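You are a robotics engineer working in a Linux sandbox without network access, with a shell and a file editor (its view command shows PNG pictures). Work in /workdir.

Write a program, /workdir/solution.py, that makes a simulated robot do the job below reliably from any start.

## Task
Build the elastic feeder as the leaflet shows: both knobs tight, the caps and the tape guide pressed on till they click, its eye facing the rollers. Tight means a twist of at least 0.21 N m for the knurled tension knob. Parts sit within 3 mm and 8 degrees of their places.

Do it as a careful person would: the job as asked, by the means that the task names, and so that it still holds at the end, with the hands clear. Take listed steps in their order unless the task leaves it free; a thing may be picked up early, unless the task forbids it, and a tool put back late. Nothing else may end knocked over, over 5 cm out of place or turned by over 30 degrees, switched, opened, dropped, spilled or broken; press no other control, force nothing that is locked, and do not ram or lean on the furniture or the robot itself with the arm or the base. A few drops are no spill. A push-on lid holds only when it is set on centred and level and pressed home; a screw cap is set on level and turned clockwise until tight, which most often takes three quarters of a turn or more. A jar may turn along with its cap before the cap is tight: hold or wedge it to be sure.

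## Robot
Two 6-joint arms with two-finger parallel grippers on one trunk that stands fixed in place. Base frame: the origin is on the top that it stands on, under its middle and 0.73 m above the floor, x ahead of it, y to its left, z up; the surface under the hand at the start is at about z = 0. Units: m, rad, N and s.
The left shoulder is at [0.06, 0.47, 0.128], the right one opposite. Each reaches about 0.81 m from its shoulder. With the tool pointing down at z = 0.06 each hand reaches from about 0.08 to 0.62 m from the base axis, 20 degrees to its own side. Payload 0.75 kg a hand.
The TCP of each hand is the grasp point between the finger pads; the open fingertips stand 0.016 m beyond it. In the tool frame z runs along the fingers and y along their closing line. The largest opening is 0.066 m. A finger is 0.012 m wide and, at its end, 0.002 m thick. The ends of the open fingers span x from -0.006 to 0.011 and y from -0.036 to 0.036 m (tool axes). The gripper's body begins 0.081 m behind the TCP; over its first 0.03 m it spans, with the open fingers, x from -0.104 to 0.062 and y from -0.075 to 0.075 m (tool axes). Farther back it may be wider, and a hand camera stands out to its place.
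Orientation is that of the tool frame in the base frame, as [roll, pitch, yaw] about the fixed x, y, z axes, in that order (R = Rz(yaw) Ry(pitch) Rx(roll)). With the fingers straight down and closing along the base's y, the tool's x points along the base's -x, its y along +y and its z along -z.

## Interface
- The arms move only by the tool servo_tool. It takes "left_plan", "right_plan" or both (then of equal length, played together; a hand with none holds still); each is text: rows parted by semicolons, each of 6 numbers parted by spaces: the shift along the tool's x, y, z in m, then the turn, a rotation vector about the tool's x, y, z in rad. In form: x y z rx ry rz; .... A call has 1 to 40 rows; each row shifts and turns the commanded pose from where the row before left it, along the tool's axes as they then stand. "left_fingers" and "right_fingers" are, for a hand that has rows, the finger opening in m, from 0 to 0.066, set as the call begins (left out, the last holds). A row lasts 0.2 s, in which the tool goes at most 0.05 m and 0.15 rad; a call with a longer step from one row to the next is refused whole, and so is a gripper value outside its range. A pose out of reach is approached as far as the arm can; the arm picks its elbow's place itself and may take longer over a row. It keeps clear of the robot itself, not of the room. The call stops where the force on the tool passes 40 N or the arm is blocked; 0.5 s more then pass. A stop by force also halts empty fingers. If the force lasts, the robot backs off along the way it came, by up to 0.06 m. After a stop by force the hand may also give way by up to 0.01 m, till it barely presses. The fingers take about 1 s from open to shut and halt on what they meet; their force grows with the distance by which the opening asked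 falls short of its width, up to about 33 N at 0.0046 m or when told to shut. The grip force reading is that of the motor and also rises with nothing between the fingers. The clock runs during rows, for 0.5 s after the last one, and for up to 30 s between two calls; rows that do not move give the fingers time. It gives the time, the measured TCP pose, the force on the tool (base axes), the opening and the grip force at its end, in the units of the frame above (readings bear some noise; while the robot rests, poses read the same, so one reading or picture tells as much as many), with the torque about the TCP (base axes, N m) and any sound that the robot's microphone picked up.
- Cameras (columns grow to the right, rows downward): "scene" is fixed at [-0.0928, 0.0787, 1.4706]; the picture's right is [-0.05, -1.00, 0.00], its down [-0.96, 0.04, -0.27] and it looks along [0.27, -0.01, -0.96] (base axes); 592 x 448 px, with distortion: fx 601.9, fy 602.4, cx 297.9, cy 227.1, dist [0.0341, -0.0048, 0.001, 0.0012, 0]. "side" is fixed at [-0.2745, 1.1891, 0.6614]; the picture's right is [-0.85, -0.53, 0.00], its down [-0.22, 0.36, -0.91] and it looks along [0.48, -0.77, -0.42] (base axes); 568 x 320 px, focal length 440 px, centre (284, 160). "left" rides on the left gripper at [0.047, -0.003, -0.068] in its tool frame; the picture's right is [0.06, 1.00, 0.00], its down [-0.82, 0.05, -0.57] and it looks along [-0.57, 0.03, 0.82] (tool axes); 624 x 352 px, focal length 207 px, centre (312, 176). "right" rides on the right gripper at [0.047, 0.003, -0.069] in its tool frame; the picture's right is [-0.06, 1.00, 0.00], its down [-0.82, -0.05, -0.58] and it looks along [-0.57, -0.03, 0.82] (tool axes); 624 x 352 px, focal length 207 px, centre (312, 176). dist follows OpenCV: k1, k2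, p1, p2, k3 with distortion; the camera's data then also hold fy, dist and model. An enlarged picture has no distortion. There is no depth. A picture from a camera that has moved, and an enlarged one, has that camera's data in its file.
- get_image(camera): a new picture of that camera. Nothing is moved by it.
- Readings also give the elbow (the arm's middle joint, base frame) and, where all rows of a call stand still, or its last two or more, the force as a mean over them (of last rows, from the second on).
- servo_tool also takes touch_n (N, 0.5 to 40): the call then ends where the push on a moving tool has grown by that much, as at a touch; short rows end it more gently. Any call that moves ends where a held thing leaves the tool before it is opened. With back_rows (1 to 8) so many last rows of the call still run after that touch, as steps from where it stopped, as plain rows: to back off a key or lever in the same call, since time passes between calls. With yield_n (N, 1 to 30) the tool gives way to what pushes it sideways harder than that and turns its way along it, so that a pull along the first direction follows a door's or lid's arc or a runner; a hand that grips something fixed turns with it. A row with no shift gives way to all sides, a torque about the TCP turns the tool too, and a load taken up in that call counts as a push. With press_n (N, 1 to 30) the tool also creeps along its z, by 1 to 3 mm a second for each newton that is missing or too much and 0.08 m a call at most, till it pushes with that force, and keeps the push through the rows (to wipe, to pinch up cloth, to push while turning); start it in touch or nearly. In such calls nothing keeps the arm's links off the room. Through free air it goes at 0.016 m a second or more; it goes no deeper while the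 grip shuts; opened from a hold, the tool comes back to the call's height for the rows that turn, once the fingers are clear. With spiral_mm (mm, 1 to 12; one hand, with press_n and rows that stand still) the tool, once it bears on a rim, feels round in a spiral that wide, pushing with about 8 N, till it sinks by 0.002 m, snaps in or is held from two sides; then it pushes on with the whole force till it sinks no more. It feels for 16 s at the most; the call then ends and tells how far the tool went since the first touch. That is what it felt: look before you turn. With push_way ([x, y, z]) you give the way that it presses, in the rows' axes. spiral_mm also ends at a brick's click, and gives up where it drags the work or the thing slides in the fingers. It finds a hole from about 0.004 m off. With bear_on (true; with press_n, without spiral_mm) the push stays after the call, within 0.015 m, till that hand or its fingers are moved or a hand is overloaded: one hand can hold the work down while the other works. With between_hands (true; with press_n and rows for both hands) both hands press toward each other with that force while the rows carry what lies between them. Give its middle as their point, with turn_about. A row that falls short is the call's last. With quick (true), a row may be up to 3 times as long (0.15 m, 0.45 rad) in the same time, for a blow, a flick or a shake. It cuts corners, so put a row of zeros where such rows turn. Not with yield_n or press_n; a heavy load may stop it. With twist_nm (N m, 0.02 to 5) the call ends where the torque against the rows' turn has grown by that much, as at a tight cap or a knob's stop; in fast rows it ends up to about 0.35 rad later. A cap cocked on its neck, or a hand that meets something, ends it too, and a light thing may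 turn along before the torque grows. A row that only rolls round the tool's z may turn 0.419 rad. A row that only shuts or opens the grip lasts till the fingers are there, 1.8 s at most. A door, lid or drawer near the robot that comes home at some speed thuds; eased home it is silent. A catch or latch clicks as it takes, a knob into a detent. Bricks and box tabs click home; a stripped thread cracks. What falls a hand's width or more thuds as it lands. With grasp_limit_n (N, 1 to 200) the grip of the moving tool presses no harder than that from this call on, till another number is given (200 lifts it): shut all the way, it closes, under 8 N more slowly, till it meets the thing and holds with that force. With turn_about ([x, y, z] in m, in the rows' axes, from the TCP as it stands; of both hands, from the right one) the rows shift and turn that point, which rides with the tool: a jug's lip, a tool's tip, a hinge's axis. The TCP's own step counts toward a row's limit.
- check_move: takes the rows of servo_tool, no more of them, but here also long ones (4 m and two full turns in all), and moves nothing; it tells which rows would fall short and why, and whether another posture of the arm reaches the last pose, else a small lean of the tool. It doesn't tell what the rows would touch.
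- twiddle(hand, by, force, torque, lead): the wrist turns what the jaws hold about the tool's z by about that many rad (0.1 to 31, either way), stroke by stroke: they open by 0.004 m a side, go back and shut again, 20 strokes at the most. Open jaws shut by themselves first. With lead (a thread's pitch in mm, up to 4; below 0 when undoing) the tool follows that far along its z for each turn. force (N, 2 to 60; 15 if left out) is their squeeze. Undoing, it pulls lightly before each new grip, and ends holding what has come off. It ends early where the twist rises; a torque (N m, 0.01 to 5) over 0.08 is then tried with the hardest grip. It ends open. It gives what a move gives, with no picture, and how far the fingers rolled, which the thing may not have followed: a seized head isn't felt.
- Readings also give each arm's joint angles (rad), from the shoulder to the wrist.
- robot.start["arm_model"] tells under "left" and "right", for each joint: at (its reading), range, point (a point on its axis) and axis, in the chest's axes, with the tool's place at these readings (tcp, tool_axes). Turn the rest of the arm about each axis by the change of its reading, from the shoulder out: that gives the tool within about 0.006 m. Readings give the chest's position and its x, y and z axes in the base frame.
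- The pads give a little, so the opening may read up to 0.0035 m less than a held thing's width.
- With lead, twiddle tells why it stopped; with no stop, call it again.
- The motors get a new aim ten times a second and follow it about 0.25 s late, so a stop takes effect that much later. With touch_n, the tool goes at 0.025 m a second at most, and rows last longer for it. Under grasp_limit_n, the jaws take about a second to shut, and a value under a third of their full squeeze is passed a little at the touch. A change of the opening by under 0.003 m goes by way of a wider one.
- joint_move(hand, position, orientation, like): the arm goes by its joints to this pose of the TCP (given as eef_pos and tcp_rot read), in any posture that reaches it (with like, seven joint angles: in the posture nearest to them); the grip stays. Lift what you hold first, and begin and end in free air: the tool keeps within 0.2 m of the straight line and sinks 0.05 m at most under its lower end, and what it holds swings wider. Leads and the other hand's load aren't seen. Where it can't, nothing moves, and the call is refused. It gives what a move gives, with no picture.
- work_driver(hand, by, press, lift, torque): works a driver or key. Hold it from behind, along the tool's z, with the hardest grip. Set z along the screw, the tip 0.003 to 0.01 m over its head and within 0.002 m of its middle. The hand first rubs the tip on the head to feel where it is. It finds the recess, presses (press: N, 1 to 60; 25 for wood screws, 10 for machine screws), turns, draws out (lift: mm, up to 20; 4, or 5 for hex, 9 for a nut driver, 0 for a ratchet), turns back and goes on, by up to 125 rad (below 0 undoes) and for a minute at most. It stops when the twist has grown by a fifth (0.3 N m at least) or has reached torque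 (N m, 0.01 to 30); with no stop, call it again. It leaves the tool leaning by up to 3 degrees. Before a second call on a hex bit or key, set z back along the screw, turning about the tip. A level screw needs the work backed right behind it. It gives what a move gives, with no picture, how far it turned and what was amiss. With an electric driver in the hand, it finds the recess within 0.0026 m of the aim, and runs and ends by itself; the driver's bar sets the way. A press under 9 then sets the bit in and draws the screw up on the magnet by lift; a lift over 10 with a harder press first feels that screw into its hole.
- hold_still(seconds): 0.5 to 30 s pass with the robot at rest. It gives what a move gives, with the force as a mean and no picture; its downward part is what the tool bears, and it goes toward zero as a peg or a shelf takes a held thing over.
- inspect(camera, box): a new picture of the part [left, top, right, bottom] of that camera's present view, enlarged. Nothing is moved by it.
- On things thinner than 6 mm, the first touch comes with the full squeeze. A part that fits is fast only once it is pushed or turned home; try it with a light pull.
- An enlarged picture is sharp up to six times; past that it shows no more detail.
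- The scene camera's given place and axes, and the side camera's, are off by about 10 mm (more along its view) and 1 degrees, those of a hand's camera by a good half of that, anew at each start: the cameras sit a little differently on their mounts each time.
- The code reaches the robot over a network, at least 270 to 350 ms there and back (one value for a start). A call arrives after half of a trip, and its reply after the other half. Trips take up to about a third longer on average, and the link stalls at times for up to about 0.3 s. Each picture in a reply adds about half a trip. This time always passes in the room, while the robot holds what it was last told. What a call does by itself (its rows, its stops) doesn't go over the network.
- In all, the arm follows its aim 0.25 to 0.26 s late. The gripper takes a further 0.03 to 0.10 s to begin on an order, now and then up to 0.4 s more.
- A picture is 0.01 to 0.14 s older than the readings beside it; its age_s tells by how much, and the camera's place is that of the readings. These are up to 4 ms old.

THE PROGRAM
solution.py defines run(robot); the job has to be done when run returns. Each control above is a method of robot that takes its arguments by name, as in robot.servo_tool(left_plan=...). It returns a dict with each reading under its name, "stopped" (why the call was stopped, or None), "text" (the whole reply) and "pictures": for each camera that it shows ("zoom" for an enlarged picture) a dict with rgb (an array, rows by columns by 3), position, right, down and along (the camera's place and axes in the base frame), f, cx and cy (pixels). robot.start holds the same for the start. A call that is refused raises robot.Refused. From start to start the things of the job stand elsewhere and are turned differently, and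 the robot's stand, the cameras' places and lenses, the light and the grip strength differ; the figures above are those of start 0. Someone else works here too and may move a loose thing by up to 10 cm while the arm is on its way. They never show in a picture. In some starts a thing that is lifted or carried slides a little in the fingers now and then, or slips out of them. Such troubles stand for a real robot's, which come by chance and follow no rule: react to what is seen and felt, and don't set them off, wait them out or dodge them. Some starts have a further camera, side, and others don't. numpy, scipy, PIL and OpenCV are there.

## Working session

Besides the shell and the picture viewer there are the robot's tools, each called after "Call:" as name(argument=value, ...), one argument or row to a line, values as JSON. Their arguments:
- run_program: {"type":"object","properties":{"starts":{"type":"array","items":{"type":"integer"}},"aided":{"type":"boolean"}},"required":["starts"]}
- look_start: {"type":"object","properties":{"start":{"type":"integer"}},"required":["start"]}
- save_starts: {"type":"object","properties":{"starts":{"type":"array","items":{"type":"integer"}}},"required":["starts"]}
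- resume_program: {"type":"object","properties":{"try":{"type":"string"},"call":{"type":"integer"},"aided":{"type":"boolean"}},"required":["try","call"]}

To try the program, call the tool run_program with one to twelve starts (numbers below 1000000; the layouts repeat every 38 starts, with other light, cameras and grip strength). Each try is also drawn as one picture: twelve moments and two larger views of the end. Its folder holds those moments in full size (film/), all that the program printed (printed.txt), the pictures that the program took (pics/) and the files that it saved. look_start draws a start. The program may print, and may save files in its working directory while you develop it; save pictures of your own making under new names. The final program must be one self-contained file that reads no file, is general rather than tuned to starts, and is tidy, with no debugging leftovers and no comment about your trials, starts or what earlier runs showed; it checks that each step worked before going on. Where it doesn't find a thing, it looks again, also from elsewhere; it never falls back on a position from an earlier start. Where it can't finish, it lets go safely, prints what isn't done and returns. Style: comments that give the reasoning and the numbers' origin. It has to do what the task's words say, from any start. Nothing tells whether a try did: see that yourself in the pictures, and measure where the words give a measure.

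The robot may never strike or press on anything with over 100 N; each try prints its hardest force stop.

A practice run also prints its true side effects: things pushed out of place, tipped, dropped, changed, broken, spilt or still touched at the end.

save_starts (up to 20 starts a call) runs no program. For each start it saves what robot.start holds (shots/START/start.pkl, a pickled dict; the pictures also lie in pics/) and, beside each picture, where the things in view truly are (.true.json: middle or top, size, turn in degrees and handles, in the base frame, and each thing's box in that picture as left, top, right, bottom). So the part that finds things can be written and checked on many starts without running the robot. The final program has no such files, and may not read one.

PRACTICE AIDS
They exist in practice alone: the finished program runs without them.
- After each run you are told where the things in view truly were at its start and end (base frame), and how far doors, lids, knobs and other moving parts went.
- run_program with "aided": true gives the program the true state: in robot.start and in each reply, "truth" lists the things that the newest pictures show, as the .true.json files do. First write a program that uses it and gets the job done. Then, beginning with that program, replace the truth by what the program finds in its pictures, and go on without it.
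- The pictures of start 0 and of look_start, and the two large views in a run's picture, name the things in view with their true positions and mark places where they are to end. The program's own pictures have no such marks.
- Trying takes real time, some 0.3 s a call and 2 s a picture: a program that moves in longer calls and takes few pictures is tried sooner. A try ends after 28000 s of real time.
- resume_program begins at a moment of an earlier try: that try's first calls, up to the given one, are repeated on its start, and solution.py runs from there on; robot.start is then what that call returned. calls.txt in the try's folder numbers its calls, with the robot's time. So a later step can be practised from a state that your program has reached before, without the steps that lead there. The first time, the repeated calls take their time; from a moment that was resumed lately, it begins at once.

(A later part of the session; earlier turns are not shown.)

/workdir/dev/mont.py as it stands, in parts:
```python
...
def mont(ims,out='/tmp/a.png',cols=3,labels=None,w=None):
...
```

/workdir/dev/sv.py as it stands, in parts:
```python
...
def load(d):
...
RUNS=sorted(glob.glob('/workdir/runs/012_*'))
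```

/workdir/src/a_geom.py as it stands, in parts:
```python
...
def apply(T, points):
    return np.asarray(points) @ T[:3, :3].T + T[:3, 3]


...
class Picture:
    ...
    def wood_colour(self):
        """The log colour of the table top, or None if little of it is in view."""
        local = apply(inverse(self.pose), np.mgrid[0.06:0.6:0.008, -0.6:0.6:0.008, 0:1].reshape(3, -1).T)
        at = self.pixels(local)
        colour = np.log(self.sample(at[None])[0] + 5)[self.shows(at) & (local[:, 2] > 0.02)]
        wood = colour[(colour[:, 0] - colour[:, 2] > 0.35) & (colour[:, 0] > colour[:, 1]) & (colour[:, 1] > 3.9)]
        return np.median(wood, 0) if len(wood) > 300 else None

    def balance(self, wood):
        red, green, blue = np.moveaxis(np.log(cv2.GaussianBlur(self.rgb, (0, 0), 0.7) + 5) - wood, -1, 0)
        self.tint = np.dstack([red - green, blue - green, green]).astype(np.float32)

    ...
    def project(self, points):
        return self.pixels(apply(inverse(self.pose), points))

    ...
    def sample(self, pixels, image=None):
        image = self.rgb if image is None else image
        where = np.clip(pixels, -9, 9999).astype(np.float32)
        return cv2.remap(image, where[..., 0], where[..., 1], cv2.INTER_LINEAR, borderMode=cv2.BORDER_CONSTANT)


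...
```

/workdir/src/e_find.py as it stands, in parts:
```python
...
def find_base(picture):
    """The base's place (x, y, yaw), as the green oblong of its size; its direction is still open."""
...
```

```bash
cd /workdir && cat src/e_find.py src/f_plan.py
```

```text
# ---------------------------------------------------------------- finding things

# Where things may lie, as (x, y) from and to, and the cell of a view from above.
AREA, CELL = np.array([[0.0, -0.72], [0.74, 0.72]]), 2.5 * MM


def cells_shown(picture, area=AREA):
    """The grid of places on the table, within area, that covers this picture."""
    coarse = np.stack(np.meshgrid(*[np.arange(a, b + 0.01, 0.02) for a, b in area.T], [0.02]), -1).reshape(-1, 3)
    local = apply(inverse(picture.pose), coarse)
    shown = coarse[picture.shows(picture.pixels(local), -20) & (local[:, 2] > 0.02)]
    if not len(shown):
        return None
    spans = [np.arange(a - 0.04, b + 0.04, CELL) for a, b in zip(shown.min(0)[:2], shown.max(0)[:2])]
    return np.stack(np.meshgrid(*spans, [0.0], indexing="ij"), -1)[:, :, 0]


def stands_out(layer, covers, yaws, reach):
    """For each cell: how much more of layer lies on a shape centred there than round it, and the best yaw."""
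    x, y = np.mgrid[-reach:reach + 1, -reach:reach + 1] * CELL
    scores = []
    for yaw in yaws:
        u, v = x * np.cos(yaw) + y * np.sin(yaw), y * np.cos(yaw) - x * np.sin(yaw)
        inside, beside = covers(u, v, -1 * MM), covers(u, v, 8 * MM) & ~covers(u, v, 2.5 * MM)
        scores.append(cv2.filter2D(layer, -1, inside / inside.sum() - beside / beside.sum(), borderType=cv2.BORDER_CONSTANT))
    return np.max(scores, 0), np.asarray(yaws)[np.argmax(scores, 0)]


def find_base(picture):
    """The base's place (x, y, yaw), as the green oblong of its size; its direction is still open."""
    cells = cells_shown(picture)
    layer = picture.sample(picture.project(cells + UP * BASE_TOP), picture.likeness("green"))
    score, yaw = stands_out(layer, lambda x, y, margin: (abs(x) < BASE_HALF[0] + margin) & (abs(y) < BASE_HALF[1] + margin),
                            np.arange(0, 180, 3) * DEG, 68)
    best = np.unravel_index(np.argmax(score), score.shape)
    return np.r_[cells[best][:2], yaw[best]] if score[best] > 0.45 else None


def lettering(picture, pose):
    """Above 0 if the base (pose in the camera) lies as thought, below if half a turn round: its name is at -x, -y."""
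    points = np.array([(x, y, BASE_TOP / MM) for x in range(-130, -36, 2) for y in (-55, -53, -51)]) * MM
    verdict = 0
    for sign in (1, -1):
        at = seen_at(picture, pose[None], points * [sign, sign, 1])
        light = picture.sample(at, picture.tint)[0, picture.shows(at)[0], 2]
        if len(light) > 40:
            verdict += sign * (np.percentile(light, 85) - np.percentile(light, 15) - 0.15) * (np.median(light) > -0.6)
    return verdict


def find_parts(picture, kinds, level, area=AREA):
    """[(score, kind, pose)] for whatever looks like an upright part of these kinds; level(xy) is the height there."""
    cells, found = cells_shown(picture, area), []
    for kind in kinds if cells is not None else []:
        shape = SHAPES[kind]
        at = picture.project(cells + UP * shape.height)
        layer = picture.sample(at, picture.likeness(shape.colour))
        score, yaw = stands_out(layer, shape.covers, shape.yaws, 26 if kind == "bridge" else 15)
        if kind == "spool":
            # Card is nearly the colour of the wood; the dark bore in its middle marks a spool better.
            light = picture.sample(at, picture.tint)[..., 2].copy()
            bore = cv2.blur(light, (9, 9)) - cv2.GaussianBlur(light, (0, 0), 0.8)
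            score = np.minimum(bore, 1) * (cv2.blur(layer, (15, 15)) > 0.4)
        peaks = np.argwhere((score == cv2.dilate(score, np.ones((5, 5)))) & (score > 0.25))
        for i, j in sorted(peaks, key=lambda peak: -score[tuple(peak)])[:8]:
            guess = inverse(picture.pose) @ frame(cells[i, j] + UP * level(cells[i, j]), about_z(yaw[i, j]))
            pose, quality = max((best_pose(picture, shape, guess @ frame(turn=about_z(turn)), grid(10 * MM, 2 * MM), 2 * MM)
                                 for turn in (np.array([-3, 0, 3]) * DEG if kind == "bridge" else [0])), key=lambda fit: fit[1])
            pose, quality = best_pose(picture, shape, pose, grid(1.5 * MM, 0.75 * MM), 1.5 * MM)
            found.append((quality, kind, picture.pose @ pose))
    return found


# ---------------------------------------------------------------- the job, as the leaflet gives it

# The base's pins in its own frame, x toward the rollers: (x, y, radius, top) in mm, measured in close pictures.
PINS = {name: np.array(size) * MM for name, size in {
    "front pin": (64, -42, 3, 60.5), "middle pin": (64, 0, 3, 52.5), "back pin": (64, 42, 3, 60.5), "end pin": (120, 0, 3, 26),
    "outer spindle": (-98, 12, 4, 104.5), "inner spindle": (-18, 12, 4, 104.5)}.items()}
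# (part, pin, height of its foot in mm), in the leaflet's order.
STEPS = [("small roller", "front pin", 13), ("large roller", "middle pin", 13), ("small roller", "back pin", 13),
         ("bridge", "middle pin", 43), ("cap", "front pin", 52), ("cap", "back pin", 52), ("guide", "end pin", 13),
         ("pad", "outer spindle", 13), ("pad", "inner spindle", 13),
         ("plate", "outer spindle", 21), ("plate", "inner spindle", 21),
         ("black spool", "outer spindle", 30), ("white spool", "inner spindle", 30),
         ("collar", "outer spindle", 82), ("collar", "inner spindle", 82),
         ("knob", "outer spindle", 94), ("knob", "inner spindle", 94)]


class Part:
    def __init__(self, kind, pose):
        self.kind, self.shape, self.pose = kind, SHAPES[kind], pose
        self.seat = None  # its frame on the base, once it is fitted


# ---------------------------------------------------------------- what stands in the way

class Relief:
    """The height of everything on the table, each thing widened by a margin."""
    CORNER, CELL = np.array([-0.3, -1.0]), 2 * MM

    def __init__(self, margin):
        self.margin, self.heights = margin, np.zeros((650, 1000), np.float32)

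    def add_post(self, at, radius, top):
        middle = (np.asarray(at[:2]) - self.CORNER) / self.CELL
        radius = (radius + self.margin) / self.CELL
        low, high = np.maximum(middle - radius, 0).astype(int), np.maximum(middle + radius + 2, 0).astype(int)
        window = self.heights[low[0]:high[0], low[1]:high[1]]
        i, j = np.indices(window.shape)
        np.maximum(window, top * (np.hypot(i + low[0] - middle[0], j + low[1] - middle[1]) <= radius), out=window)

    def add_block(self, pose, half, top):
        corners = apply(pose, np.array([[1, 1, 0], [1, -1, 0], [-1, -1, 0], [-1, 1, 0]]) * [*(half + self.margin), 0])
        layer = np.zeros_like(self.heights)
        cv2.fillConvexPoly(layer, np.round((corners[:, :2] - self.CORNER) / self.CELL)[:, ::-1].astype(np.int32), float(top))
        np.maximum(self.heights, layer, out=self.heights)

    def headroom(self, points):
        """How far the lowest of these points is above what lies under it."""
        cell = np.clip(np.round((points[..., :2] - self.CORNER) / self.CELL).astype(int), 0, np.array(self.heights.shape) - 1)
        return (points[..., 2] - self.heights[cell[..., 0], cell[..., 1]]).min(-1)


def lattice(xs, ys, z):
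    return np.array([(x, y, z) for x in xs for y in ys], float) * MM


# The gripper's underside in the tool frame: the body, the camera's housing, the bracket opposite, the wrist.
BODY = np.vstack([lattice(np.linspace(-36, 36, 10), np.linspace(-75, 75, 19), -80),
                  lattice(np.linspace(38, 66, 5), np.linspace(-13, 13, 4), -61),
                  lattice(np.linspace(-106, -40, 9), np.linspace(-26, 26, 7), -85),
                  lattice(np.linspace(-115, 45, 9), np.linspace(-45, 45, 5), -150),
                  lattice(np.linspace(-50, 50, 5), np.linspace(-50, 50, 5), -220)])
# A finger's outer side: (z, from x, to x, thickness) in mm; it grows from the tip toward the body.
FINGER = [(16, -3, 8, 3), (8, -6, 11, 6), (0, -8, 13, 10), (-10, -11, 16, 14), (-20, -14, 19, 18), (-40, -22, 25, 26), (-60, -25, 25, 26)]


def hand_points(*openings):
    fingers = [lattice(np.linspace(x0, x1, 5), [sign * (opening / MM / 2 + y) for sign in (-1, 1) for y in (1, thick)], z)
               for z, x0, x1, thick in FINGER for opening in openings]
    return np.vstack([BODY] + fingers)


def yaw_of(tool):
    return heading(tool[:3, 1]) - np.pi / 2


class Table:
    """What is known of the things on the table."""

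    def __init__(self, calibration):
        self.calibration, self.parts, self.leaflet = calibration, [], None

    def pose_of(self, part):
        return part.pose if part.seat is None else self.calibration.base @ part.seat

    def relief(self, margin, without=None):
        relief, base = Relief(margin), self.calibration.base
        relief.add_block(base, BASE_HALF, BASE_TOP)
        for x, y, radius, top in PINS.values():
            relief.add_post(apply(base, [x, y, 0]), radius, top)
        for part in self.parts:
            if part is not without:
                pose = self.pose_of(part)
                if part.kind == "bridge":
                    relief.add_block(pose, part.shape.half, pose[2, 3] + part.shape.height)
                else:
                    relief.add_post(pose[:3, 3], part.shape.radius, pose[2, 3] + part.shape.height)
                if part.kind == "guide":
                    relief.add_post(pose[:3, 3], 13 * MM, pose[2, 3] + 48 * MM)
        # The robot's own pole and feet, and the leaflet, which is a tent of card.
        relief.add_post((0.03, 0), 0.06, 0.04)
        relief.add_post((0.03, 0), 0.035, 1.0)
        for shoulder in SHOULDER.values():
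            relief.add_post(shoulder, 0.105, 0.02)
            relief.add_post(shoulder, 0.07, 0.2)
        for share in np.linspace(0, 0.9, 10):
            relief.add_block(self.leaflet, LEAFLET_HALF * [1 - share, 1] + 0.008, LEAFLET_HEIGHT * (share + 0.1))
        return relief


LEAFLET_HALF, LEAFLET_HEIGHT = np.array([0.13, 0.21]), 0.27


# ---------------------------------------------------------------- choosing the arm and the grip

# How far above a part's foot the fingertips stay, in mm: deep grips hold best and press in line.
TIP_HEIGHT = {"small roller": 7, "large roller": 7, "white spool": 22, "black spool": 22, "guide": 5, "cap": 3, "knob": 3,
              "collar": 2.5, "bridge": 2, "pad": 2, "plate": 2}
TILTS = (0.0, 0.12, 0.24, 0.36, 0.48)


def grip_on(part, yaw, tilt):
    """The tool's pose in the frame of a part that it holds."""
    tool = pointing_down((0, 0, 0), yaw, tilt)
    tips = TIP_HEIGHT[part.kind] * MM
    held = min(part.shape.height - tips, 0.024)
    # The middle of the pads' touch lies on the part's axis; the fingers are centred 2 mm off the tool's z.
    tool[:2, 3] = -apply(tool, [2 * MM, 0, 0.016 - held / 2])[:2]
    tool[2, 3] = tips - apply(tool, [6 * MM, 0, 0.016])[2]
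    return tool


def opening_for(part, gap):
    return min(0.066, 2 * (part.shape.radius + gap))


class Site:
    """A place where a part is taken or put, with the room round it."""
    MARGINS = (1.5 * MM, 4 * MM, 8 * MM, 14 * MM)

    def __init__(self, table, part, pose, rise, gap, reliefs=None):
        self.part, self.pose, self.rise = part, pose, rise
        self.reliefs = reliefs or [table.relief(margin, part) for margin in self.MARGINS]
        self.points = hand_points(opening_for(part, 0), opening_for(part, gap))

    def cost(self, arm, yaw, tilt):
        """How awkward this grip is here (yaw in the part's frame); infinite where it can't be had."""
        tool = self.pose @ grip_on(self.part, yaw, tilt)
        q = np.array([arm.readings_at(tool), arm.readings_at(shifted(tool, UP * self.rise))])
        spare = min((q - JOINT_LOW).min(), (JOINT_HIGH - q).min())
        if spare < 0.02:
            return np.inf
        points = apply(tool, self.points)
        room = sum(relief.headroom(points) > 0 for relief in self.reliefs)
        return (np.inf, 6, 2, 0.5, 0)[room] + 8 * max(0, 0.25 - spare) + 0.1 * abs(q[0, 5])


def turns_allowed(part):
    """Yaws of a grip in the part's frame: the bridge is held across, the guide's eye must lie between the fingers."""
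    if part.kind == "bridge":
        return np.array([-90, 90]) * DEG
    if part.kind == "guide":
        return np.array([-110, -100, -90, -80, -70, 70, 80, 90, 100, 110]) * DEG
    return np.arange(-180, 180, 10) * DEG


def plan_carry(arms, source, target):
    """The best (cost, arm, tilt, yaw at the source, yaw at the target) for one hand to do it alone, or None."""
    yaws, plans = turns_allowed(source.part), []
    for arm in arms:
        for tilt in TILTS:
            cost = np.array([[site.cost(arm, yaw, tilt) for yaw in yaws] for site in (source, target)])
            total = cost[0][:, None] + cost[1] + 4 * tilt
            if source.part.kind in ("bridge", "guide"):
                # These fit only one way round, or half a turn from it.
                total[abs(np.sin(yaws[:, None] - yaws)) > 0.01] = np.inf
            i, j = np.unravel_index(np.argmin(total), total.shape)
            if np.isfinite(total[i, j]):
                plans.append((total[i, j], arm, tilt, yaws[i], yaws[j]))
    return min(plans, key=lambda plan: plan[0], default=None)


def route(arm, goal, points, relief):
    """Tool poses from where the arm is to goal: round its shoulder, and as high as things on the way need."""
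    start, pivot = arm.aimed_pose, SHOULDER[arm.side]
    ends = np.array([[np.hypot(*(T[:2, 3] - pivot[:2])), heading(T[:3, 3] - pivot), T[2, 3],
                      wrap(yaw_of(T) - heading(T[:3, 3] - T[:3, 2] * HAND - pivot))
                      + wrap(heading(T[:3, 3] - T[:3, 2] * HAND - pivot) - heading(T[:3, 3] - pivot))] for T in (start, goal)])
    lean = [about_z(-yaw_of(T)) @ T[:3, :3] for T in (start, goal)]
    change = ends[1] - ends[0]
    count = int(max(np.hypot(change[0], change[1] * ends[:, 0].max()) / 0.025, abs(change[1] + change[3]) / 0.12,
                    abs(change[3]) / 0.12)) + 2
    best = None
    for inward in (0, 0.04, 0.08, 0.14, 0.22):
        poses = []
        for share in np.linspace(0, 1, count):
            r, angle, z, yaw = ends[0] + change * share
            r -= inward * min(1, 1.5 * np.sin(np.pi * share))
            turn = about_z(angle + yaw) @ lean[0] @ turn_by(turn_of(lean[0].T @ lean[1]) * share)
            poses.append(frame((pivot[0] + r * np.cos(angle), pivot[1] + r * np.sin(angle), z), turn))
        lift = np.maximum(0, [0.015 - relief.headroom(apply(T, points)) for T in poses])
        # Rise one step early and sink one late, and no steeper than 1 in 1.
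        apart = np.maximum(0, abs(np.subtract.outer(np.arange(count), np.arange(count))) - 1)
        lift = (lift - 0.025 * apart).max(1)
        poses = [shifted(T, UP * up) for T, up in zip(poses, lift)]
        cost = lift.max() + 0.3 * inward + 0.05 * sum(not arm.reaches(T) for T in poses)
        if best is None or cost < best[0]:
            best = cost, poses
    return best[1] + [goal]
```

```bash
cd /workdir && for f in dev/rec.py dev/ld.py dev/sv.py dev/a11.py dev/e8.py dev/e4.py dev/e7.py dev/mont.py; do echo "#### $f"; cat $f; done
```

```text
#### dev/rec.py


# ---- DEV recorder
import pickle, sys, time, traceback
np.set_printoptions(precision=4,suppress=True,linewidth=200)
CALLS=[]; OUT=open('dbg.txt','w') if __name__!='replay' else sys.stdout
def dbg(*a): print('[%d]'%len(CALLS),*a,file=OUT,flush=True)
class Rec:
    def __init__(s,robot): s._r=robot; s.start=robot.start; s.Refused=robot.Refused
    def __getattr__(s,n):
        f=getattr(s._r,n)
        def g(**k):
            try: r=f(**k)
            except s._r.Refused as e:
                CALLS.append((n,k,str(e))); dbg('REFUSED',n,e); raise
            CALLS.append((n,k,{a:(b if a!='pictures' else {c:{x:y for x,y in p.items() if x!='rgb'} for c,p in b.items()}) for a,b in r.items()})); return r
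        return g
KEEP={}
_run=run
def run(robot):
    t0=time.time()
    try: _run(Rec(robot))
    except Exception: dbg(traceback.format_exc()); print(traceback.format_exc()[-600:])
    finally:
        st={a:(b if a!='pictures' else {c:{x:y for x,y in p.items() if x!='rgb'} for c,p in b.items()}) for a,b in robot.start.items()}
        pickle.dump(dict(start=st,calls=CALLS,keep=KEEP),open('log.pkl','wb')); dbg('real',round(time.time()-t0),'cpu',round(time.process_time()))
#### dev/ld.py
import sys,pickle,glob,os; sys.path.insert(0,'/workdir/dev'); sys.path.insert(0,'/workdir')
import numpy as np, cv2
from PIL import Image
from mont import mont
np.set_printoptions(precision=4,suppress=True,linewidth=200)
def src(*names):
    g={}
    exec(''.join(open(f).read() for f in sorted(glob.glob('/workdir/src/*.py')) if not names or os.path.basename(f)[0] in names),g); return g
class Run:
    def __init__(s,d):
        s.d=d if os.path.isdir(d) else glob.glob('/workdir/runs/'+d)[0]; L=pickle.load(open(s.d+'/log.pkl','rb')); s.start,s.calls,s.keep=L['start'],L['calls'],L['keep']
        s.files={}
        fs=[f for f in sorted(glob.glob(s.d+'/pics/*.png'),key=lambda f:int(os.path.basename(f).split('_')[0])) if int(os.path.basename(f).split('_')[0])>0]
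        idx=[i+1 for i,c in enumerate(s.calls) if isinstance(c[2],dict) and c[2].get('pictures')]
        assert len(fs)==len(idx),(len(fs),len(idx))
        s.files=dict(zip(idx,fs))
    def data(s,n):
        d=dict(list(s.calls[n-1][2]['pictures'].values())[0]); d['rgb']=np.array(Image.open(s.files[n]).convert('RGB')); return d
#### dev/sv.py
from ld import *
G=src(); globals().update(G)
NAME={'spool plate':'plate','white elastic spool':'white spool','black elastic spool':'black spool','spool collar':'collar','brake pad':'pad','knurled tension knob':'knob','pin cap':'cap','roller bridge':'bridge'}
def load(d):
    r=Run(d); cal=Calibration(); cal.x,cal.covariance,cal.given_mount=r.keep['cal']; T={}
    for c in [r.start]+[c[2] for c in r.calls if isinstance(c[2],dict)]:
        for t in c.get('truth') or []: T[(t['name'],*t['centre'])]=t
    T=list(T.values()); b=[t for t in T if t['name']=='feeder base'][0]; X=cal.base@inverse(on_table(*b['centre'][:2],b['yaw']*DEG))
    parts=[(NAME.get(t['name'],t['name']),X@on_table(*t['centre'][:2],t['yaw']*DEG)) for t in T if t['name']!='feeder base']
    pics=[]
    for z in r.keep['z']:
        p=Picture(r.data(z[1])); p.tag=z[0]; p.n=z[1]
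        if len(z)>2: p.pose=cal.camera(z[2],z[3]); p.side=z[2]; p.tool=p.pose@inverse(cal.mount(z[2]))
        pics.append(p)
    return r,cal,parts,pics
RUNS=sorted(glob.glob('/workdir/runs/012_*'))
#### dev/a11.py
from sv import *
import collections,time
TP=collections.defaultdict(list); FP=collections.defaultdict(list); t0=time.time()
for d in RUNS:
    r,cal,parts,pics=load(d); sc=pics[0]; wood=sc.wood_colour(); sc.balance(wood); parts=[(k.replace('white ','').replace('black ',''),T,k) for k,T in parts]
    b=find_base(sc); f=fit_base(sc,inverse(sc.pose)@on_table(*b),np.diag([.02,.02,.03,.02,.02,.05])**2,14); v=lettering(sc,f[0])
    print(d[-7:],'letter %.2f'%v,'ok' if (v>0)==(abs(wrap(b[2]-cal.x[26]))<1) else 'WRONG',end='; ')
    P=f[0] if v>0 else f[0]@frame(turn=about_z(np.pi)); fix=cal.base@inverse(P)@inverse(sc.pose)
    best=collections.defaultdict(lambda:(0,0))
    for p in pics:
        if p.tag not in('tile','hand'): continue
        if p.tag=='tile': p.pose=fix@p.pose; p.balance(wood)
        else: p.balance(p.wood_colour())
        for q,k,T in find_parts(p,SHAPES,lambda xy:0):
            e=[np.linalg.norm((T-W)[:2,3]) if kk==k else 9 for kk,W,_ in parts]; i=int(np.argmin(e))
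            if e[i]<.012: best[p.tag,i]=max(best[p.tag,i],(q,e[i]))
            elif k=='guide' or k=='cap' and min(np.linalg.norm((T-W)[:2,3]) for _,W,_ in parts)>.03 and T[0,3]<.6: TP[p.tag,k+'?'].append((round(q,2),0))
            elif min(np.linalg.norm((T-W)[:2,3]) for _,W,_ in parts)>.025: FP[p.tag,k].append((round(float(q),2),d[-7:],p.n,T[:2,3].round(2).tolist()))
    for i,(k,W,_) in enumerate(parts):
        TP['tile',k].append(best['tile',i])
        if best['tile',i][0]<.5: print('miss',k,W[:2,3].round(2),round(best['tile',i][0],2),round(best['hand',i][0],2),end='; ')
        if best['hand',i][0]: TP['hand',k].append(best['hand',i])
    print()
for k in sorted(TP):
    v=np.array(TP[k]); print(*k,len(v),np.percentile(v[:,0],[0,10,50,90]).round(2),'err',(np.percentile(v[:,1],[50,95])*1e3).round(1),'FP',sorted(FP[k])[::-1][:2])
print(time.time()-t0)
#### dev/e8.py


def run(robot):
    cal=Calibration(); arms=[Arm(robot,h,cal) for h in('left','right')]; KEEP['z']=[]
    b=[t for t in robot.start['truth'] if t['name']=='feeder base'][0]
    cal.place_base(b['centre'][:2]+[b['yaw']*DEG],.01)
    for a in arms: a.park=pointing_down([.12,.76*np.sign(SHOULDER[a.side][1]),.3],1.36*np.sign(SHOULDER[a.side][1])); a.jump(pointing_down([.33,.5*np.sign(SHOULDER[a.side][1]),.3],0)); a.go(a.park)
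    pic=Picture(robot.get_image(camera='scene')['pictures']['scene']); KEEP['z'].append(('scene',len(CALLS)))
    g=np.array([[x,y,0] for x in np.arange(.05,.68,.02) for y in np.arange(-.54,.64,.02)]); at=pic.project(g); at=at[pic.shows(at)]
    lo,hi=at.min(0),at.max(0); size=pic.size/2.6; n=np.ceil((hi-lo-30)/(size-30)).astype(int)
    for x in np.linspace(lo[0],hi[0]-size[0],n[0]):
        for y in np.linspace(lo[1],hi[1]-size[1],n[1]):
            if ((at>[x+15,y+15])&(at<np.array([x,y])+size-15)).all(1).any():
                robot.inspect(camera='scene',box=[int(max(v,0)) for v in (x,y,x+size[0],y+size[1])]); KEEP['z'].append(('tile',len(CALLS)))
    for a in arms:
        h=a.side; c=np.array(b['centre'][:2]); hd=heading(c-SHOULDER[h][:2]); u=np.array([np.cos(hd),np.sin(hd)]); sg=np.sign(SHOULDER[h][1])
        a.go(pointing_down([.33,.5*sg,.3],0),pointing_down([*(c-u*.1),.24],hd))
        for k,(back,z,yaw,tilt) in enumerate([(.1,.24,0,0),(.1,.2,1.3,0),(.1,.2,-1.3,0),(.02,.17,0,.45),(.2,.2,0,.3)]):
            a.go(pointing_down([*(c-u*back),z],hd+yaw,tilt),rest=1); pic=a.look(); f=cal.see_base(h,a.q,pic,60 if k<3 else 14); dbg(h,k,f and round(f[2],1))
            KEEP['z'].append(('hand',len(CALLS),h,a.q))
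        for ang,r in((-.5,.4),(0,.42),(.2,.25)):
            a.go(pointing_down([*(SHOULDER[h][:2]+r*about_z(ang*sg)[:2,0]),.2],ang*sg),rest=1); a.look(); KEEP['z'].append(('hand',len(CALLS),h,a.q))
        if h=='left':
            a.go(pointing_down([.3,.08,.25],0,.5),rest=1); a.look(); KEEP['z'].append(('leaf',len(CALLS),h,a.q)); a.look([150,90,474,273]); KEEP['z'].append(('leafz',len(CALLS),h,a.q))
        a.go(pointing_down([.33,.5*sg,.3],0),a.park)
    KEEP['cal']=(cal.x,cal.covariance,cal.given_mount)
#### dev/e4.py


NAME={'spool plate':'plate','white elastic spool':'white spool','black elastic spool':'black spool','spool collar':'collar','brake pad':'pad','knurled tension knob':'knob','pin cap':'cap','roller bridge':'bridge'}
def zoom_on(arm, shape, pose, slack):
    wide=arm.lens; wide.pose=arm.calibration.camera(arm.side,arm.q)
    at=wide.project(apply(pose,shape.outline(apply(inverse(pose),wide.pose[:3,3]))[0]))
    pad=slack*wide.focal[0]/np.linalg.norm(pose[:3,3]-wide.pose[:3,3])
    lo,hi=at.min(0)-pad,at.max(0)+pad
    half=min(max((hi-lo)[0]/2,(hi-lo)[1]/2*wide.size[0]/wide.size[1],52),wide.size[0]/2)*wide.size/wide.size[0]
    mid=np.clip((lo+hi)/2,half,wide.size-half)
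    return arm.look(np.r_[mid-half,mid+half].round())
def measure(arm,part,slack):
    pic=zoom_on(arm,part.shape,part.pose,slack+3*MM); g=inverse(pic.pose)@part.pose
    s=np.arange(-slack,slack+1e-4,MM)
    p=best_pose(pic,part.shape,np.array([g@frame((a,b,0)) for a in s for b in s]),MM)
    p,q=fit_shape(pic,part.shape,p,p,[.01,.01,.0005,.003,.003,.05])
    W=pic.pose@p; dbg('measure',part.kind,((W[:3,3]-part.pose[:3,3])*1e3).round(1),round(W[2,3]*1e3,1),round(q,2))
    KEEP['z'].append(('table',part.kind,arm.side,len(CALLS),pic.pose,p))
    part.pose=on_table(*W[:2,3],heading(W[:3,0]) if part.kind in('bridge','guide') else 0)
def in_hand(arm,part,grip):
    tool=arm.pose
    pic=zoom_on(arm,part.shape,tool@inverse(grip),4*MM); tool=arm.pose; g=inverse(pic.pose)@tool@inverse(grip)
    s=np.arange(-2,2.1,1)*MM
    p=best_pose(pic,part.shape,np.array([g@frame((a,b,c)) for a in s for b in s for c in s]),MM)
    p,q=fit_shape(pic,part.shape,p,g,[.003,.003,.003,.02,.02,.02])
    new=inverse(pic.pose@p)@tool
    d=six_of(inverse(grip)@new); dbg('in hand',part.kind,(inverse(new)[:3,3]*1e3).round(2),(d[:3]*1e3).round(2),(d[3:]/DEG).round(1),round(q,2))
    KEEP['z'].append(('hand',part.kind,arm.side,len(CALLS),pic.pose,p,tool))
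    return new
def base_now(arm):
    pic=arm.look(); arm.calibration.loosen_base(.3*MM); f=arm.calibration.see_base(arm.side,arm.q,pic,14)
    B=arm.calibration.camera(arm.side,arm.q)@f[0]
    dbg('base',(B[:3,3]*1e3).round(1),(turn_of(B)/DEG).round(2),'surprise',round(f[2],1)); KEEP['z'].append(('base',arm.side,len(CALLS),arm.calibration.camera(arm.side,arm.q),f[0]))
    return B
def rep(arm,tag):
    r=arm.reply; s=arm.side; d=six_of(inverse(arm.aimed_pose)@arm.pose)
    dbg(tag,'err',((arm.pose-arm.aimed_pose)[:3,3]*1e3).round(1),(d[3:]/DEG).round(1),'F',r.get(s+'_mean force',r[s+'_force']),'T',r[s+'_torque'],'w',r[s+'_grip_width'],r[s+'_finger_force'],r['stopped'],[l for l in r['text'].split('\n') if 'sound' in l or 'click' in l])
def setup(robot):
    cal=Calibration(); arms=[Arm(robot,h,cal) for h in('left','right')]; table=Table(cal); KEEP['z']=[]
    T=robot.start['truth']; b=[t for t in T if t['name']=='feeder base'][0]
    cal.place_base(b['centre'][:2]+[b['yaw']*DEG],.01)
    table.leaflet=on_table(.66,0.02,0)
    for a in arms: a.lens=Picture(robot.start['pictures'][a.side]); a.park=pointing_down([.33,.5*np.sign(SHOULDER[a.side][1]),.28],0); a.jump(a.park)
    for a in arms:
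        h=a.side; c=np.array(b['centre'][:2]); hd=heading(c-SHOULDER[h][:2]); u=np.array([np.cos(hd),np.sin(hd)])
        a.jump(pointing_down([*(c-u*.1),.24],hd))
        for k,(back,z,yaw,tilt) in enumerate([(.1,.24,0,0),(.1,.2,1.3,0),(.1,.2,-1.3,0),(.02,.17,0,.45),(.2,.2,0,.3)]):
            a.go(pointing_down([*(c-u*back),z],hd+yaw,tilt),rest=1); pic=a.look(); f=cal.see_base(h,a.q,pic,60 if k<3 else 14)
        a.jump(a.park)
    X=cal.base@inverse(on_table(*b['centre'][:2],b['yaw']*DEG))
    for t in T+EXTRA:
        if t is not b: k=NAME.get(t['name'],t['name']); table.parts.append(Part(k,X@on_table(*t['centre'][:2],t['yaw']*DEG) if k in('bridge','guide') else on_table(*apply(X,t['centre'])[:2],0)))
    return cal,arms,table
EXTRA=[dict(name='guide',centre=[.199,-.207,0],yaw=-50),dict(name='cap',centre=[.14,-.135,0],yaw=0)]
def do_step(cal,arms,table,kind,pin,z):
    seat=frame([*PINS[pin][:2],z*MM]); top=56*MM if kind=='bridge' else PINS[pin][3]
    best=None
    for part in table.parts:
        if part.kind==kind and part.seat is None:
            p=plan_carry(arms,Site(table,part,part.pose,.06,8*MM),Site(table,part,cal.base@seat,top-z*MM+.02,4*MM))
            if p and (best is None or p[0]<best[0][0]): best=p,part
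    if best is None: dbg('no plan',kind); return
    (cost,arm,tilt,y0,y1),part=best; dbg('==',kind,pin,arm.side,round(cost,2),tilt,y0/DEG,y1/DEG)
    other=[a for a in arms if a is not arm][0]
    if np.linalg.norm((other.pose-other.park)[:3,3])>.05: other.go(*route(other,other.park,hand_points(.066),table.relief(.015)))
    grip=grip_on(part,y0,tilt); over=part.shape.height-TIP_HEIGHT[kind]*MM+(24*MM if kind=='guide' else 0); w=opening_for(part,8*MM)
    arm.trim[:]=0
    arm.go(*route(arm,shifted(part.pose@grip,UP*(over+.035)),hand_points(w),table.relief(.015)),fingers=w,rest=1); rep(arm,'hover')
    measure(arm,part,12*MM)
    arm.settle(shifted(part.pose@grip,UP*(over+.006)),1*MM); rep(arm,'pre')
    measure(arm,part,3*MM)
    arm.settle(part.pose@grip,1*MM,1); rep(arm,'at')
    arm.play([np.zeros(6)]*5,fingers=0); rep(arm,'shut')
    grip=in_hand(arm,part,inverse(part.pose)@arm.pose)
    arm.go(shifted(arm.aimed_pose,UP*.03),step=.015); rep(arm,'lift')
    grip=in_hand(arm,part,grip)
    spin=frame(turn=about_z(y1-y0)); held=np.vstack([hand_points(2*part.shape.radius),apply(inverse(grip),part.shape.outline(np.array([0,0,-.3]))[0])])
    goal=lambda B,h: B@frame([*seat[:2,3],h])@spin@grip
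    arm.trim[:]=0
    arm.go(*route(arm,goal(cal.base,top+.022),held,table.relief(.015,part)),rest=1); rep(arm,'over')
    for gap in (10,3,3,3):
        grip=in_hand(arm,part,grip); B=base_now(arm)
        e=apply(inverse(B),(arm.pose@inverse(grip))[:3,3])-[*seat[:2,3],top]; dbg('off',(e*1e3).round(2))
        if np.hypot(*e[:2])<.6*MM and e[2]<5*MM: break
        arm.settle(goal(B,top+gap*MM)); rep(arm,'settled')
    h=top+3*MM
    while h>z*MM-(4*MM if kind not in('cap','guide') else 40*MM):
        h-=4*MM if h>top-.012 or h<z*MM+.012 else 12*MM
        arm.go(goal(B,h),step=.006,rest=2); at=apply(inverse(B),(arm.pose@inverse(grip))[:3,3]); rep(arm,'down %.0f %s'%(h*1e3,((at-[*seat[:2,3],0])*1e3).round(1)))
        if at[2]-h>12*MM and kind not in('cap','guide') or 'click' in arm.reply['text'] or arm.reply['stopped']: break
    grip=in_hand(arm,part,grip)
    arm.go(goal(B,at[2]),rest=1); rep(arm,'relax')
    arm.play([np.zeros(6)]*4,fingers=opening_for(part,4*MM)); rep(arm,'open')
    arm.go(goal(B,top+.025+(over if kind=='guide' else 0)),step=.015,rest=1)
    part.seat=seat; B=base_now(arm)
    pic=zoom_on(arm,part.shape,B@seat,8*MM); KEEP['z'].append(('seated',kind,arm.side,len(CALLS),pic.pose,inverse(pic.pose)@B@seat))
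def run(robot):
    cal,arms,table=setup(robot)
    for s in STEPS[:6]+STEPS[7:8]+STEPS[9:10]+STEPS[11:12]+STEPS[13:14]: do_step(cal,arms,table,*s)
    KEEP['cal']=(cal.x,cal.covariance,cal.given_mount)
#### dev/e7.py


NAME={'spool plate':'plate','white elastic spool':'white spool','black elastic spool':'black spool','spool collar':'collar','brake pad':'pad','knurled tension knob':'knob','pin cap':'cap','roller bridge':'bridge'}
def zoom_on(arm, shape, pose, slack):
    wide=arm.lens; wide.pose=arm.calibration.camera(arm.side,arm.q)
    at=wide.project(apply(pose,shape.outline(apply(inverse(pose),wide.pose[:3,3]))[0]))
    pad=slack*wide.focal[0]/np.linalg.norm(pose[:3,3]-wide.pose[:3,3])
    lo,hi=at.min(0)-pad,at.max(0)+pad
    half=min(max((hi-lo)[0]/2,(hi-lo)[1]/2*wide.size[0]/wide.size[1],52),wide.size[0]/2)*wide.size/wide.size[0]
    mid=np.clip((lo+hi)/2,half,wide.size-half)
    return arm.look(np.r_[mid-half,mid+half].round())
def measure(arm,part,slack):
    pic=zoom_on(arm,part.shape,part.pose,slack+3*MM); g=inverse(pic.pose)@part.pose
    s=np.arange(-slack,slack+1e-4,MM)
    p=best_pose(pic,part.shape,np.array([g@frame((a,b,0)) for a in s for b in s]),MM)
    p,q=fit_shape(pic,part.shape,p,p,[.01,.01,.0005,.003,.003,.05])
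    W=pic.pose@p; dbg('measure',part.kind,((W[:3,3]-part.pose[:3,3])*1e3).round(1),round(W[2,3]*1e3,1),round(q,2))
    KEEP['z'].append(('table',part.kind,arm.side,len(CALLS),pic.pose,p))
    part.pose=on_table(*W[:2,3],heading(W[:3,0]) if part.kind in('bridge','guide') else 0)
def in_hand(arm,part,grip):
    tool=arm.pose
    pic=zoom_on(arm,part.shape,tool@inverse(grip),4*MM); tool=arm.pose; g=inverse(pic.pose)@tool@inverse(grip)
    s=np.arange(-2,2.1,1)*MM
    p=best_pose(pic,part.shape,np.array([g@frame((a,b,c)) for a in s for b in s for c in s]),MM)
    p,q=fit_shape(pic,part.shape,p,g,[.003,.003,.003,.02,.02,.02])
    new=inverse(pic.pose@p)@tool
    d=six_of(inverse(grip)@new); dbg('in hand',part.kind,(inverse(new)[:3,3]*1e3).round(2),(d[:3]*1e3).round(2),(d[3:]/DEG).round(1),round(q,2))
    KEEP['z'].append(('hand',part.kind,arm.side,len(CALLS),pic.pose,p,tool))
    return new
def base_now(arm):
    pic=arm.look(); arm.calibration.loosen_base(.3*MM); f=arm.calibration.see_base(arm.side,arm.q,pic,14)
    B=arm.calibration.camera(arm.side,arm.q)@f[0]
    dbg('base',(B[:3,3]*1e3).round(1),(turn_of(B)/DEG).round(2),'surprise',round(f[2],1)); KEEP['z'].append(('base',arm.side,len(CALLS),arm.calibration.camera(arm.side,arm.q),f[0]))
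    return B
def rep(arm,tag):
    r=arm.reply; s=arm.side; d=six_of(inverse(arm.aimed_pose)@arm.pose)
    dbg(tag,'err',((arm.pose-arm.aimed_pose)[:3,3]*1e3).round(1),(d[3:]/DEG).round(1),'F',r.get(s+'_mean force',r[s+'_force']),'T',r[s+'_torque'],'w',r[s+'_grip_width'],r[s+'_finger_force'],r['stopped'] or '',r.get('heard',''))
def setup(robot):
    cal=Calibration(); arms=[Arm(robot,h,cal) for h in('left','right')]; table=Table(cal); KEEP['z']=[]
    T=robot.start['truth']; b=[t for t in T if t['name']=='feeder base'][0]
    cal.place_base(b['centre'][:2]+[b['yaw']*DEG],.01)
    table.leaflet=on_table(.66,0.02,0)
    for a in arms: a.lens=Picture(robot.start['pictures'][a.side]); a.park=pointing_down([.33,.5*np.sign(SHOULDER[a.side][1]),.28],0); a.jump(a.park)
    for a in arms:
        h=a.side; c=np.array(b['centre'][:2]); hd=heading(c-SHOULDER[h][:2]); u=np.array([np.cos(hd),np.sin(hd)])
        a.jump(pointing_down([*(c-u*.1),.24],hd))
        for k,(back,z,yaw,tilt) in enumerate([(.1,.24,0,0),(.1,.2,1.3,0),(.1,.2,-1.3,0),(.02,.17,0,.45),(.2,.2,0,.3)]):
            a.go(pointing_down([*(c-u*back),z],hd+yaw,tilt),rest=1); pic=a.look(); f=cal.see_base(h,a.q,pic,60 if k<3 else 14)
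        a.jump(a.park)
    X=cal.base@inverse(on_table(*b['centre'][:2],b['yaw']*DEG))
    for t in T+EXTRA:
        if t is not b: k=NAME.get(t['name'],t['name']); table.parts.append(Part(k,X@on_table(*t['centre'][:2],t['yaw']*DEG) if k in('bridge','guide') else on_table(*apply(X,t['centre'])[:2],0)))
    return cal,arms,table
EXTRA=[dict(name='guide',centre=[.199,-.207,0],yaw=-50),dict(name='cap',centre=[.14,-.135,0],yaw=0)]
def do_step(cal,arms,table,kind,pin,z):
    seat=frame([*PINS[pin][:2],z*MM]); top=56*MM if kind=='bridge' else PINS[pin][3]
    best=None
    for part in table.parts:
        if part.kind==kind and part.seat is None:
            p=plan_carry(arms,Site(table,part,part.pose,.06,8*MM),Site(table,part,cal.base@seat,top-z*MM+.02,4*MM))
            if p and (best is None or p[0]<best[0][0]): best=p,part
    if best is None: dbg('no plan',kind); return
    (cost,arm,tilt,y0,y1),part=best; dbg('==',kind,pin,arm.side,round(cost,2),tilt,y0/DEG,y1/DEG)
    other=[a for a in arms if a is not arm][0]
    if np.linalg.norm((other.pose-other.park)[:3,3])>.05: other.go(*route(other,other.park,hand_points(.066),table.relief(.015)))
    grip=grip_on(part,y0,tilt); over=part.shape.height-TIP_HEIGHT[kind]*MM+(24*MM if kind=='guide' else 0); w=opening_for(part,8*MM)
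    arm.trim[:]=0
    arm.go(*route(arm,shifted(part.pose@grip,UP*(over+.035)),hand_points(w),table.relief(.015)),fingers=w,rest=1); rep(arm,'hover')
    measure(arm,part,12*MM)
    arm.settle(shifted(part.pose@grip,UP*(over+.006)),1*MM); rep(arm,'pre')
    measure(arm,part,3*MM)
    arm.settle(part.pose@grip,1*MM,1); rep(arm,'at')
    arm.play([np.zeros(6)]*5,fingers=0); rep(arm,'shut')
    grip=in_hand(arm,part,inverse(part.pose)@arm.pose)
    arm.go(shifted(arm.aimed_pose,UP*.03),step=.015); rep(arm,'lift')
    grip=in_hand(arm,part,grip)
    spin=frame(turn=about_z(y1-y0)); held=np.vstack([hand_points(2*part.shape.radius),apply(inverse(grip),part.shape.outline(np.array([0,0,-.3]))[0])])
    goal=lambda B,h: B@frame([*seat[:2,3],h])@spin@grip
    arm.trim[:]=0
    arm.go(*route(arm,goal(cal.base,top+.022),held,table.relief(.015,part)),rest=1); rep(arm,'over')
    for gap in (10,3,3,3):
        grip=in_hand(arm,part,grip); B=base_now(arm)
        e=apply(inverse(B),(arm.pose@inverse(grip))[:3,3])-[*seat[:2,3],top]; dbg('off',(e*1e3).round(2))
        if np.hypot(*e[:2])<.6*MM and e[2]<5*MM: break
        arm.settle(goal(B,top+gap*MM)); rep(arm,'settled')
    h=top+3*MM
    while h>z*MM-(4*MM if kind not in('cap','guide') else 40*MM):
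        h-=4*MM if h>top-.012 or h<z*MM+.012 else 12*MM
        arm.go(goal(B,h),step=.006,rest=2); at=apply(inverse(B),(arm.pose@inverse(grip))[:3,3]); rep(arm,'down %.0f %s'%(h*1e3,((at-[*seat[:2,3],0])*1e3).round(1)))
        if at[2]-h>12*MM and kind not in('cap','guide') or 'click' in arm.reply['text'] or arm.reply['stopped']: break
    grip=in_hand(arm,part,grip)
    arm.go(goal(B,at[2]),rest=1); rep(arm,'relax')
    arm.play([np.zeros(6)]*4,fingers=opening_for(part,4*MM)); rep(arm,'open')
    arm.go(goal(B,top+.025+(over if kind=='guide' else 0)),step=.015,rest=1)
    part.seat=seat; B=base_now(arm)
    pic=zoom_on(arm,part.shape,B@seat,8*MM); KEEP['z'].append(('seated',kind,arm.side,len(CALLS),pic.pose,inverse(pic.pose)@B@seat))

def grab(arm,table,part,y0,tilt):
    grip=grip_on(part,y0,tilt)@frame((2*MM,0,0)); over=part.shape.height-TIP_HEIGHT[part.kind]*MM; w=opening_for(part,8*MM); arm.trim[:]=0
    arm.go(*route(arm,shifted(part.pose@grip,UP*(over+.035)),hand_points(w),table.relief(.015)),fingers=w,rest=1)
    measure(arm,part,12*MM); part.pose[2,3]=-4.5*MM
    arm.settle(shifted(part.pose@grip,UP*(over+.006)),1*MM); measure(arm,part,3*MM); part.pose[2,3]=-4.5*MM
    arm.settle(part.pose@grip,1*MM,1); arm.play([np.zeros(6)]*5,fingers=0); rep(arm,'shut')
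    grip=inverse(part.pose)@arm.pose
    arm.go(shifted(arm.aimed_pose,UP*.03),step=.015); return in_hand(arm,part,grip)
def run(robot):
    import pickle
    L=pickle.load(open('/workdir/runs/007_start0/log.pkl','rb')); KEEP['z']=[]
    cal=Calibration(); st=L['start']
    for h in('left','right'): st['pictures'][h]['rgb']=np.zeros((352,624,3))
    r=robot.hold_still(seconds=.5); robot.start=dict(r,pictures=st['pictures'])
    arms=[Arm(robot,h,cal) for h in('left','right')]; cal.x,cal.covariance,cal.given_mount=L['keep']['cal']; table=Table(cal); table.leaflet=on_table(.66,0.02,0)
    for a in arms: a.lens=Picture(st['pictures'][a.side]); a.park=pointing_down([.33,.5*np.sign(SHOULDER[a.side][1]),.28],0)
    l,r=arms; l.jump(shifted(l.pose,UP*.06)); l.jump(l.park); r.jump(r.park)
    part=Part('knob',on_table(.309-.007,-.137-.003,0)); part.pose[2,3]=-4.5*MM
    grip=grab(r,table,part,1.,0); part.pose=frame((.19,.03,-4.5*MM))
    r.go(*route(r,shifted(part.pose@grip,UP*.02),hand_points(.04),table.relief(.03)),part.pose@grip,rest=1); r.play([np.zeros(6)]*4,fingers=.046)
    r.go(*route(r,r.park,hand_points(.05),table.relief(.02)))
    arm=l; y0=-1.27; grip=grab(l,table,part,y0,0)
    x,y,_,top=PINS['outer spindle']; top=.0995; spin=frame(turn=about_z(np.pi/2+.4+2.4)); goal=lambda B,h: B@frame([x,y,h])@spin@grip
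    arm.go(shifted(arm.aimed_pose,UP*.1)); arm.go(*route(arm,goal(cal.base,top+.02),hand_points(.03),table.relief(.01)),rest=1)
    for gap in (8,2,2,2):
        grip=in_hand(arm,part,grip); B=base_now(arm)
        e=apply(inverse(B),(arm.pose@inverse(grip))[:3,3])-[x,y,top]; dbg('off',(e*1e3).round(2))
        if np.hypot(*e[:2])<.6*MM and e[2]<4*MM: break
        arm.settle(goal(B,top+gap*MM))
    c=apply(B,[x,y,0]); hd=heading(c-SHOULDER['left'])
    def truth():
        t=robot.get_image(camera='left')['truth']; return [(a['yaw'],a['centre'][2],a['tilt']) for a in t if ('knob' in a['name'] or 'collar' in a['name']) and a['centre'][2]>.05]
    def roll(a,step=.4): n=int(abs(a)/step)+1; return [np.r_[0,0,0,0,0,a/n]]*n
    def say(tag):
        r=arm.reply; dbg(tag,'lag %.4f q %.2f'%(arm.aim[5]-arm.q[5],arm.q[5]),r['left_torque'][2],r['left_force'],r['left_grip_width'],r.get('heard',''),r['stopped'] or '',truth(),(apply(inverse(B),arm.pose[:3,3])*1e3).round(1))
    def turn(a,step,wait=0,**k):
        arm.aim=arm.aim+[0,0,0,0,0,a]; arm.command=arm.command@frame(turn=about_z(a)); return arm.play([np.zeros(6)]*wait+roll(a,step)+[np.zeros(6)],**k)
    if arm.width<.02: return
    arm.go(goal(B,.0955),step=.003,rest=2); say('start')
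    while arm.q[5]<2: turn(.8,.2); say('first')
    arm.play([np.zeros(6)]*4,fingers=.044); say('open')
    P=lambda h,a: pointing_down(apply(B,[x,y,h]),hd+a)
    h=.095+.019
    turn(-2.6-arm.q[5],.4); B=base_now(arm); arm.settle(P(h,2.6)); say('ready')
    tight=0
    for k in range(9):
        arm.play([np.zeros(6)]*4,fingers=0); say('shut'); tot=0
        if arm.width<.02: return
        for a in ([2.6,2.6] if k<3 else [.65]*8):
            tot+=a; r=turn(a,.3 if k<3 else .1); say(k)
            if r['stopped']: return
            if abs(r['left_torque'][2])>.2: tight+=1
            if tight>=4: return
        turn(-tot,.4,3,fingers=.044); say('back')
        h-=.9*MM; arm.go(P(h,2.6),rest=1)
#### dev/mont.py
import sys
from PIL import Image, ImageDraw
def mont(ims,out='/tmp/a.png',cols=3,labels=None,w=None):
    ims=[Image.open(i) if isinstance(i,str) else Image.fromarray(i) for i in ims]
    if w: ims=[i.resize((w,int(i.height*w/i.width)),Image.LANCZOS) for i in ims]
    w=max(i.width for i in ims)+4; h=max(i.height for i in ims)+4
    W=Image.new('RGB',(w*min(cols,len(ims)),h*((len(ims)+cols-1)//cols)))
    for j,i in enumerate(ims):
        W.paste(i,((j%cols)*w,(j//cols)*h))
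        if labels: ImageDraw.Draw(W).text(((j%cols)*w+3,(j//cols)*h+2),str(labels[j]),fill=(255,255,0))
    W.save(out)
if __name__=='__main__':
    mont(sys.argv[1:],labels=[a.split('/')[-1] for a in sys.argv[1:]])
```

View /workdir/start0/pics/000_scene.png

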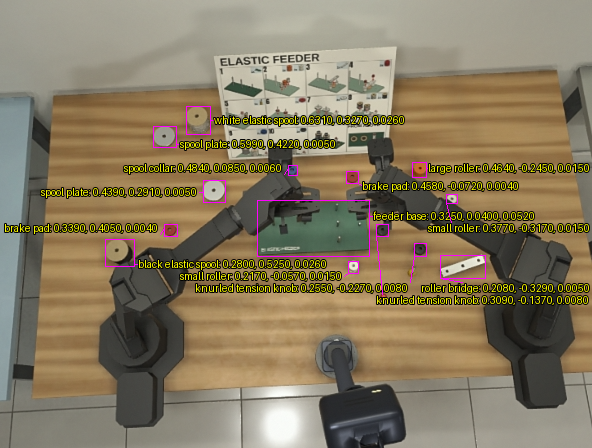

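View /workdir/start0/pics/000_side.png

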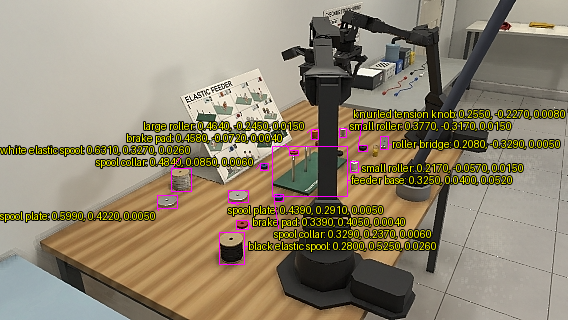

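```bash
cd /workdir/dev && cat > b1.py <<'E'
from sv import *
ims=[];labs=[]
for d in RUNS:
    r,cal,parts,pics=load(d); sc=pics[0]; wood=sc.wood_colour(); sc.balance(wood)
    at=sc.project(apply(cal.base,[[x,y,.013] for x in np.linspace(-.1,.1,20) for y in np.linspace(-.03,.03,6)]))
    t=sc.sample(at[None],sc.tint)[0]
    print(d[-7:],np.percentile(t,[10,50,90],axis=0).T.round(2).tolist(),find_base(sc),cal.x[24:])
    ims.append(sc.rgb.astype(np.uint8)[20:400,20:580]);labs.append(d[-7:])
mont(ims,cols=3,labels=labs)
E
python b1.py
```

```text
_start0 [[-0.48, -0.46, -0.45], [0.2, 0.21, 0.21], [-0.13, -0.07, -0.02]] [0.3075 0.0225 1.5708] [ 0.3196  0.0377 -1.5678]
_start1 [[-0.49, -0.48, -0.44], [0.21, 0.22, 0.23], [-0.13, -0.06, -0.03]] [0.265  0.1075 1.6755] [ 0.2869  0.0822 -1.4747]
start11 [[-0.43, -0.41, -0.39], [0.22, 0.23, 0.24], [-0.01, 0.04, 0.08]] [ 0.2925 -0.08    1.5708] [ 0.2678 -0.0593 -1.5665]
start15 [[-0.52, -0.48, -0.46], [0.2, 0.21, 0.23], [-0.15, -0.07, -0.03]] [0.2    0.185  2.8274] [ 0.2068  0.1825 -0.2818]
start17 [[-0.39, -0.37, -0.34], [0.2, 0.22, 0.24], [-0.02, 0.04, 0.07]] [ 0.31   -0.025   1.7279] [ 0.2985 -0.0203 -1.4295]
_start2 [[-0.36, -0.35, -0.34], [0.24, 0.24, 0.25], [0.05, 0.11, 0.12]] None [ 0.24   -0.014   1.8824]
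_start3 [[-0.49, -0.47, -0.43], [0.21, 0.22, 0.23], [-0.09, -0.04, 0.01]] [0.18   0.09   1.6232] [0.1851 0.0889 1.6327]
_start4 [[-0.44, -0.41, -0.37], [0.21, 0.22, 0.24], [-0.07, 0.01, 0.09]] [0.225  0.0625 1.885 ] [ 0.2001  0.0582 -1.2487]
_start5 [[-0.47, -0.43, -0.41], [0.21, 0.23, 0.24], [-0.1, -0.02, 0.04]] [0.2    0.0975 2.9845] [ 0.2089  0.1085 -0.1556]
_start6 [[-0.53, -0.5, -0.46], [0.21, 0.22, 0.24], [-0.11, -0.06, -0.02]] [0.2925 0.03   1.6232] [ 0.3104  0.0192 -1.5235]
_start8 [[-0.54, -0.51, -0.48], [0.2, 0.21, 0.22], [-0.1, -0.03, 0.0]] [0.205  0.05   1.5708] [ 0.2283  0.0356 -1.5708]
_start9 [[-0.51, -0.45, -0.41], [0.2, 0.22, 0.24], [-0.08, -0.01, 0.06]] [0.185  0.1275 1.3614] [0.2032 0.146  1.3755]
```

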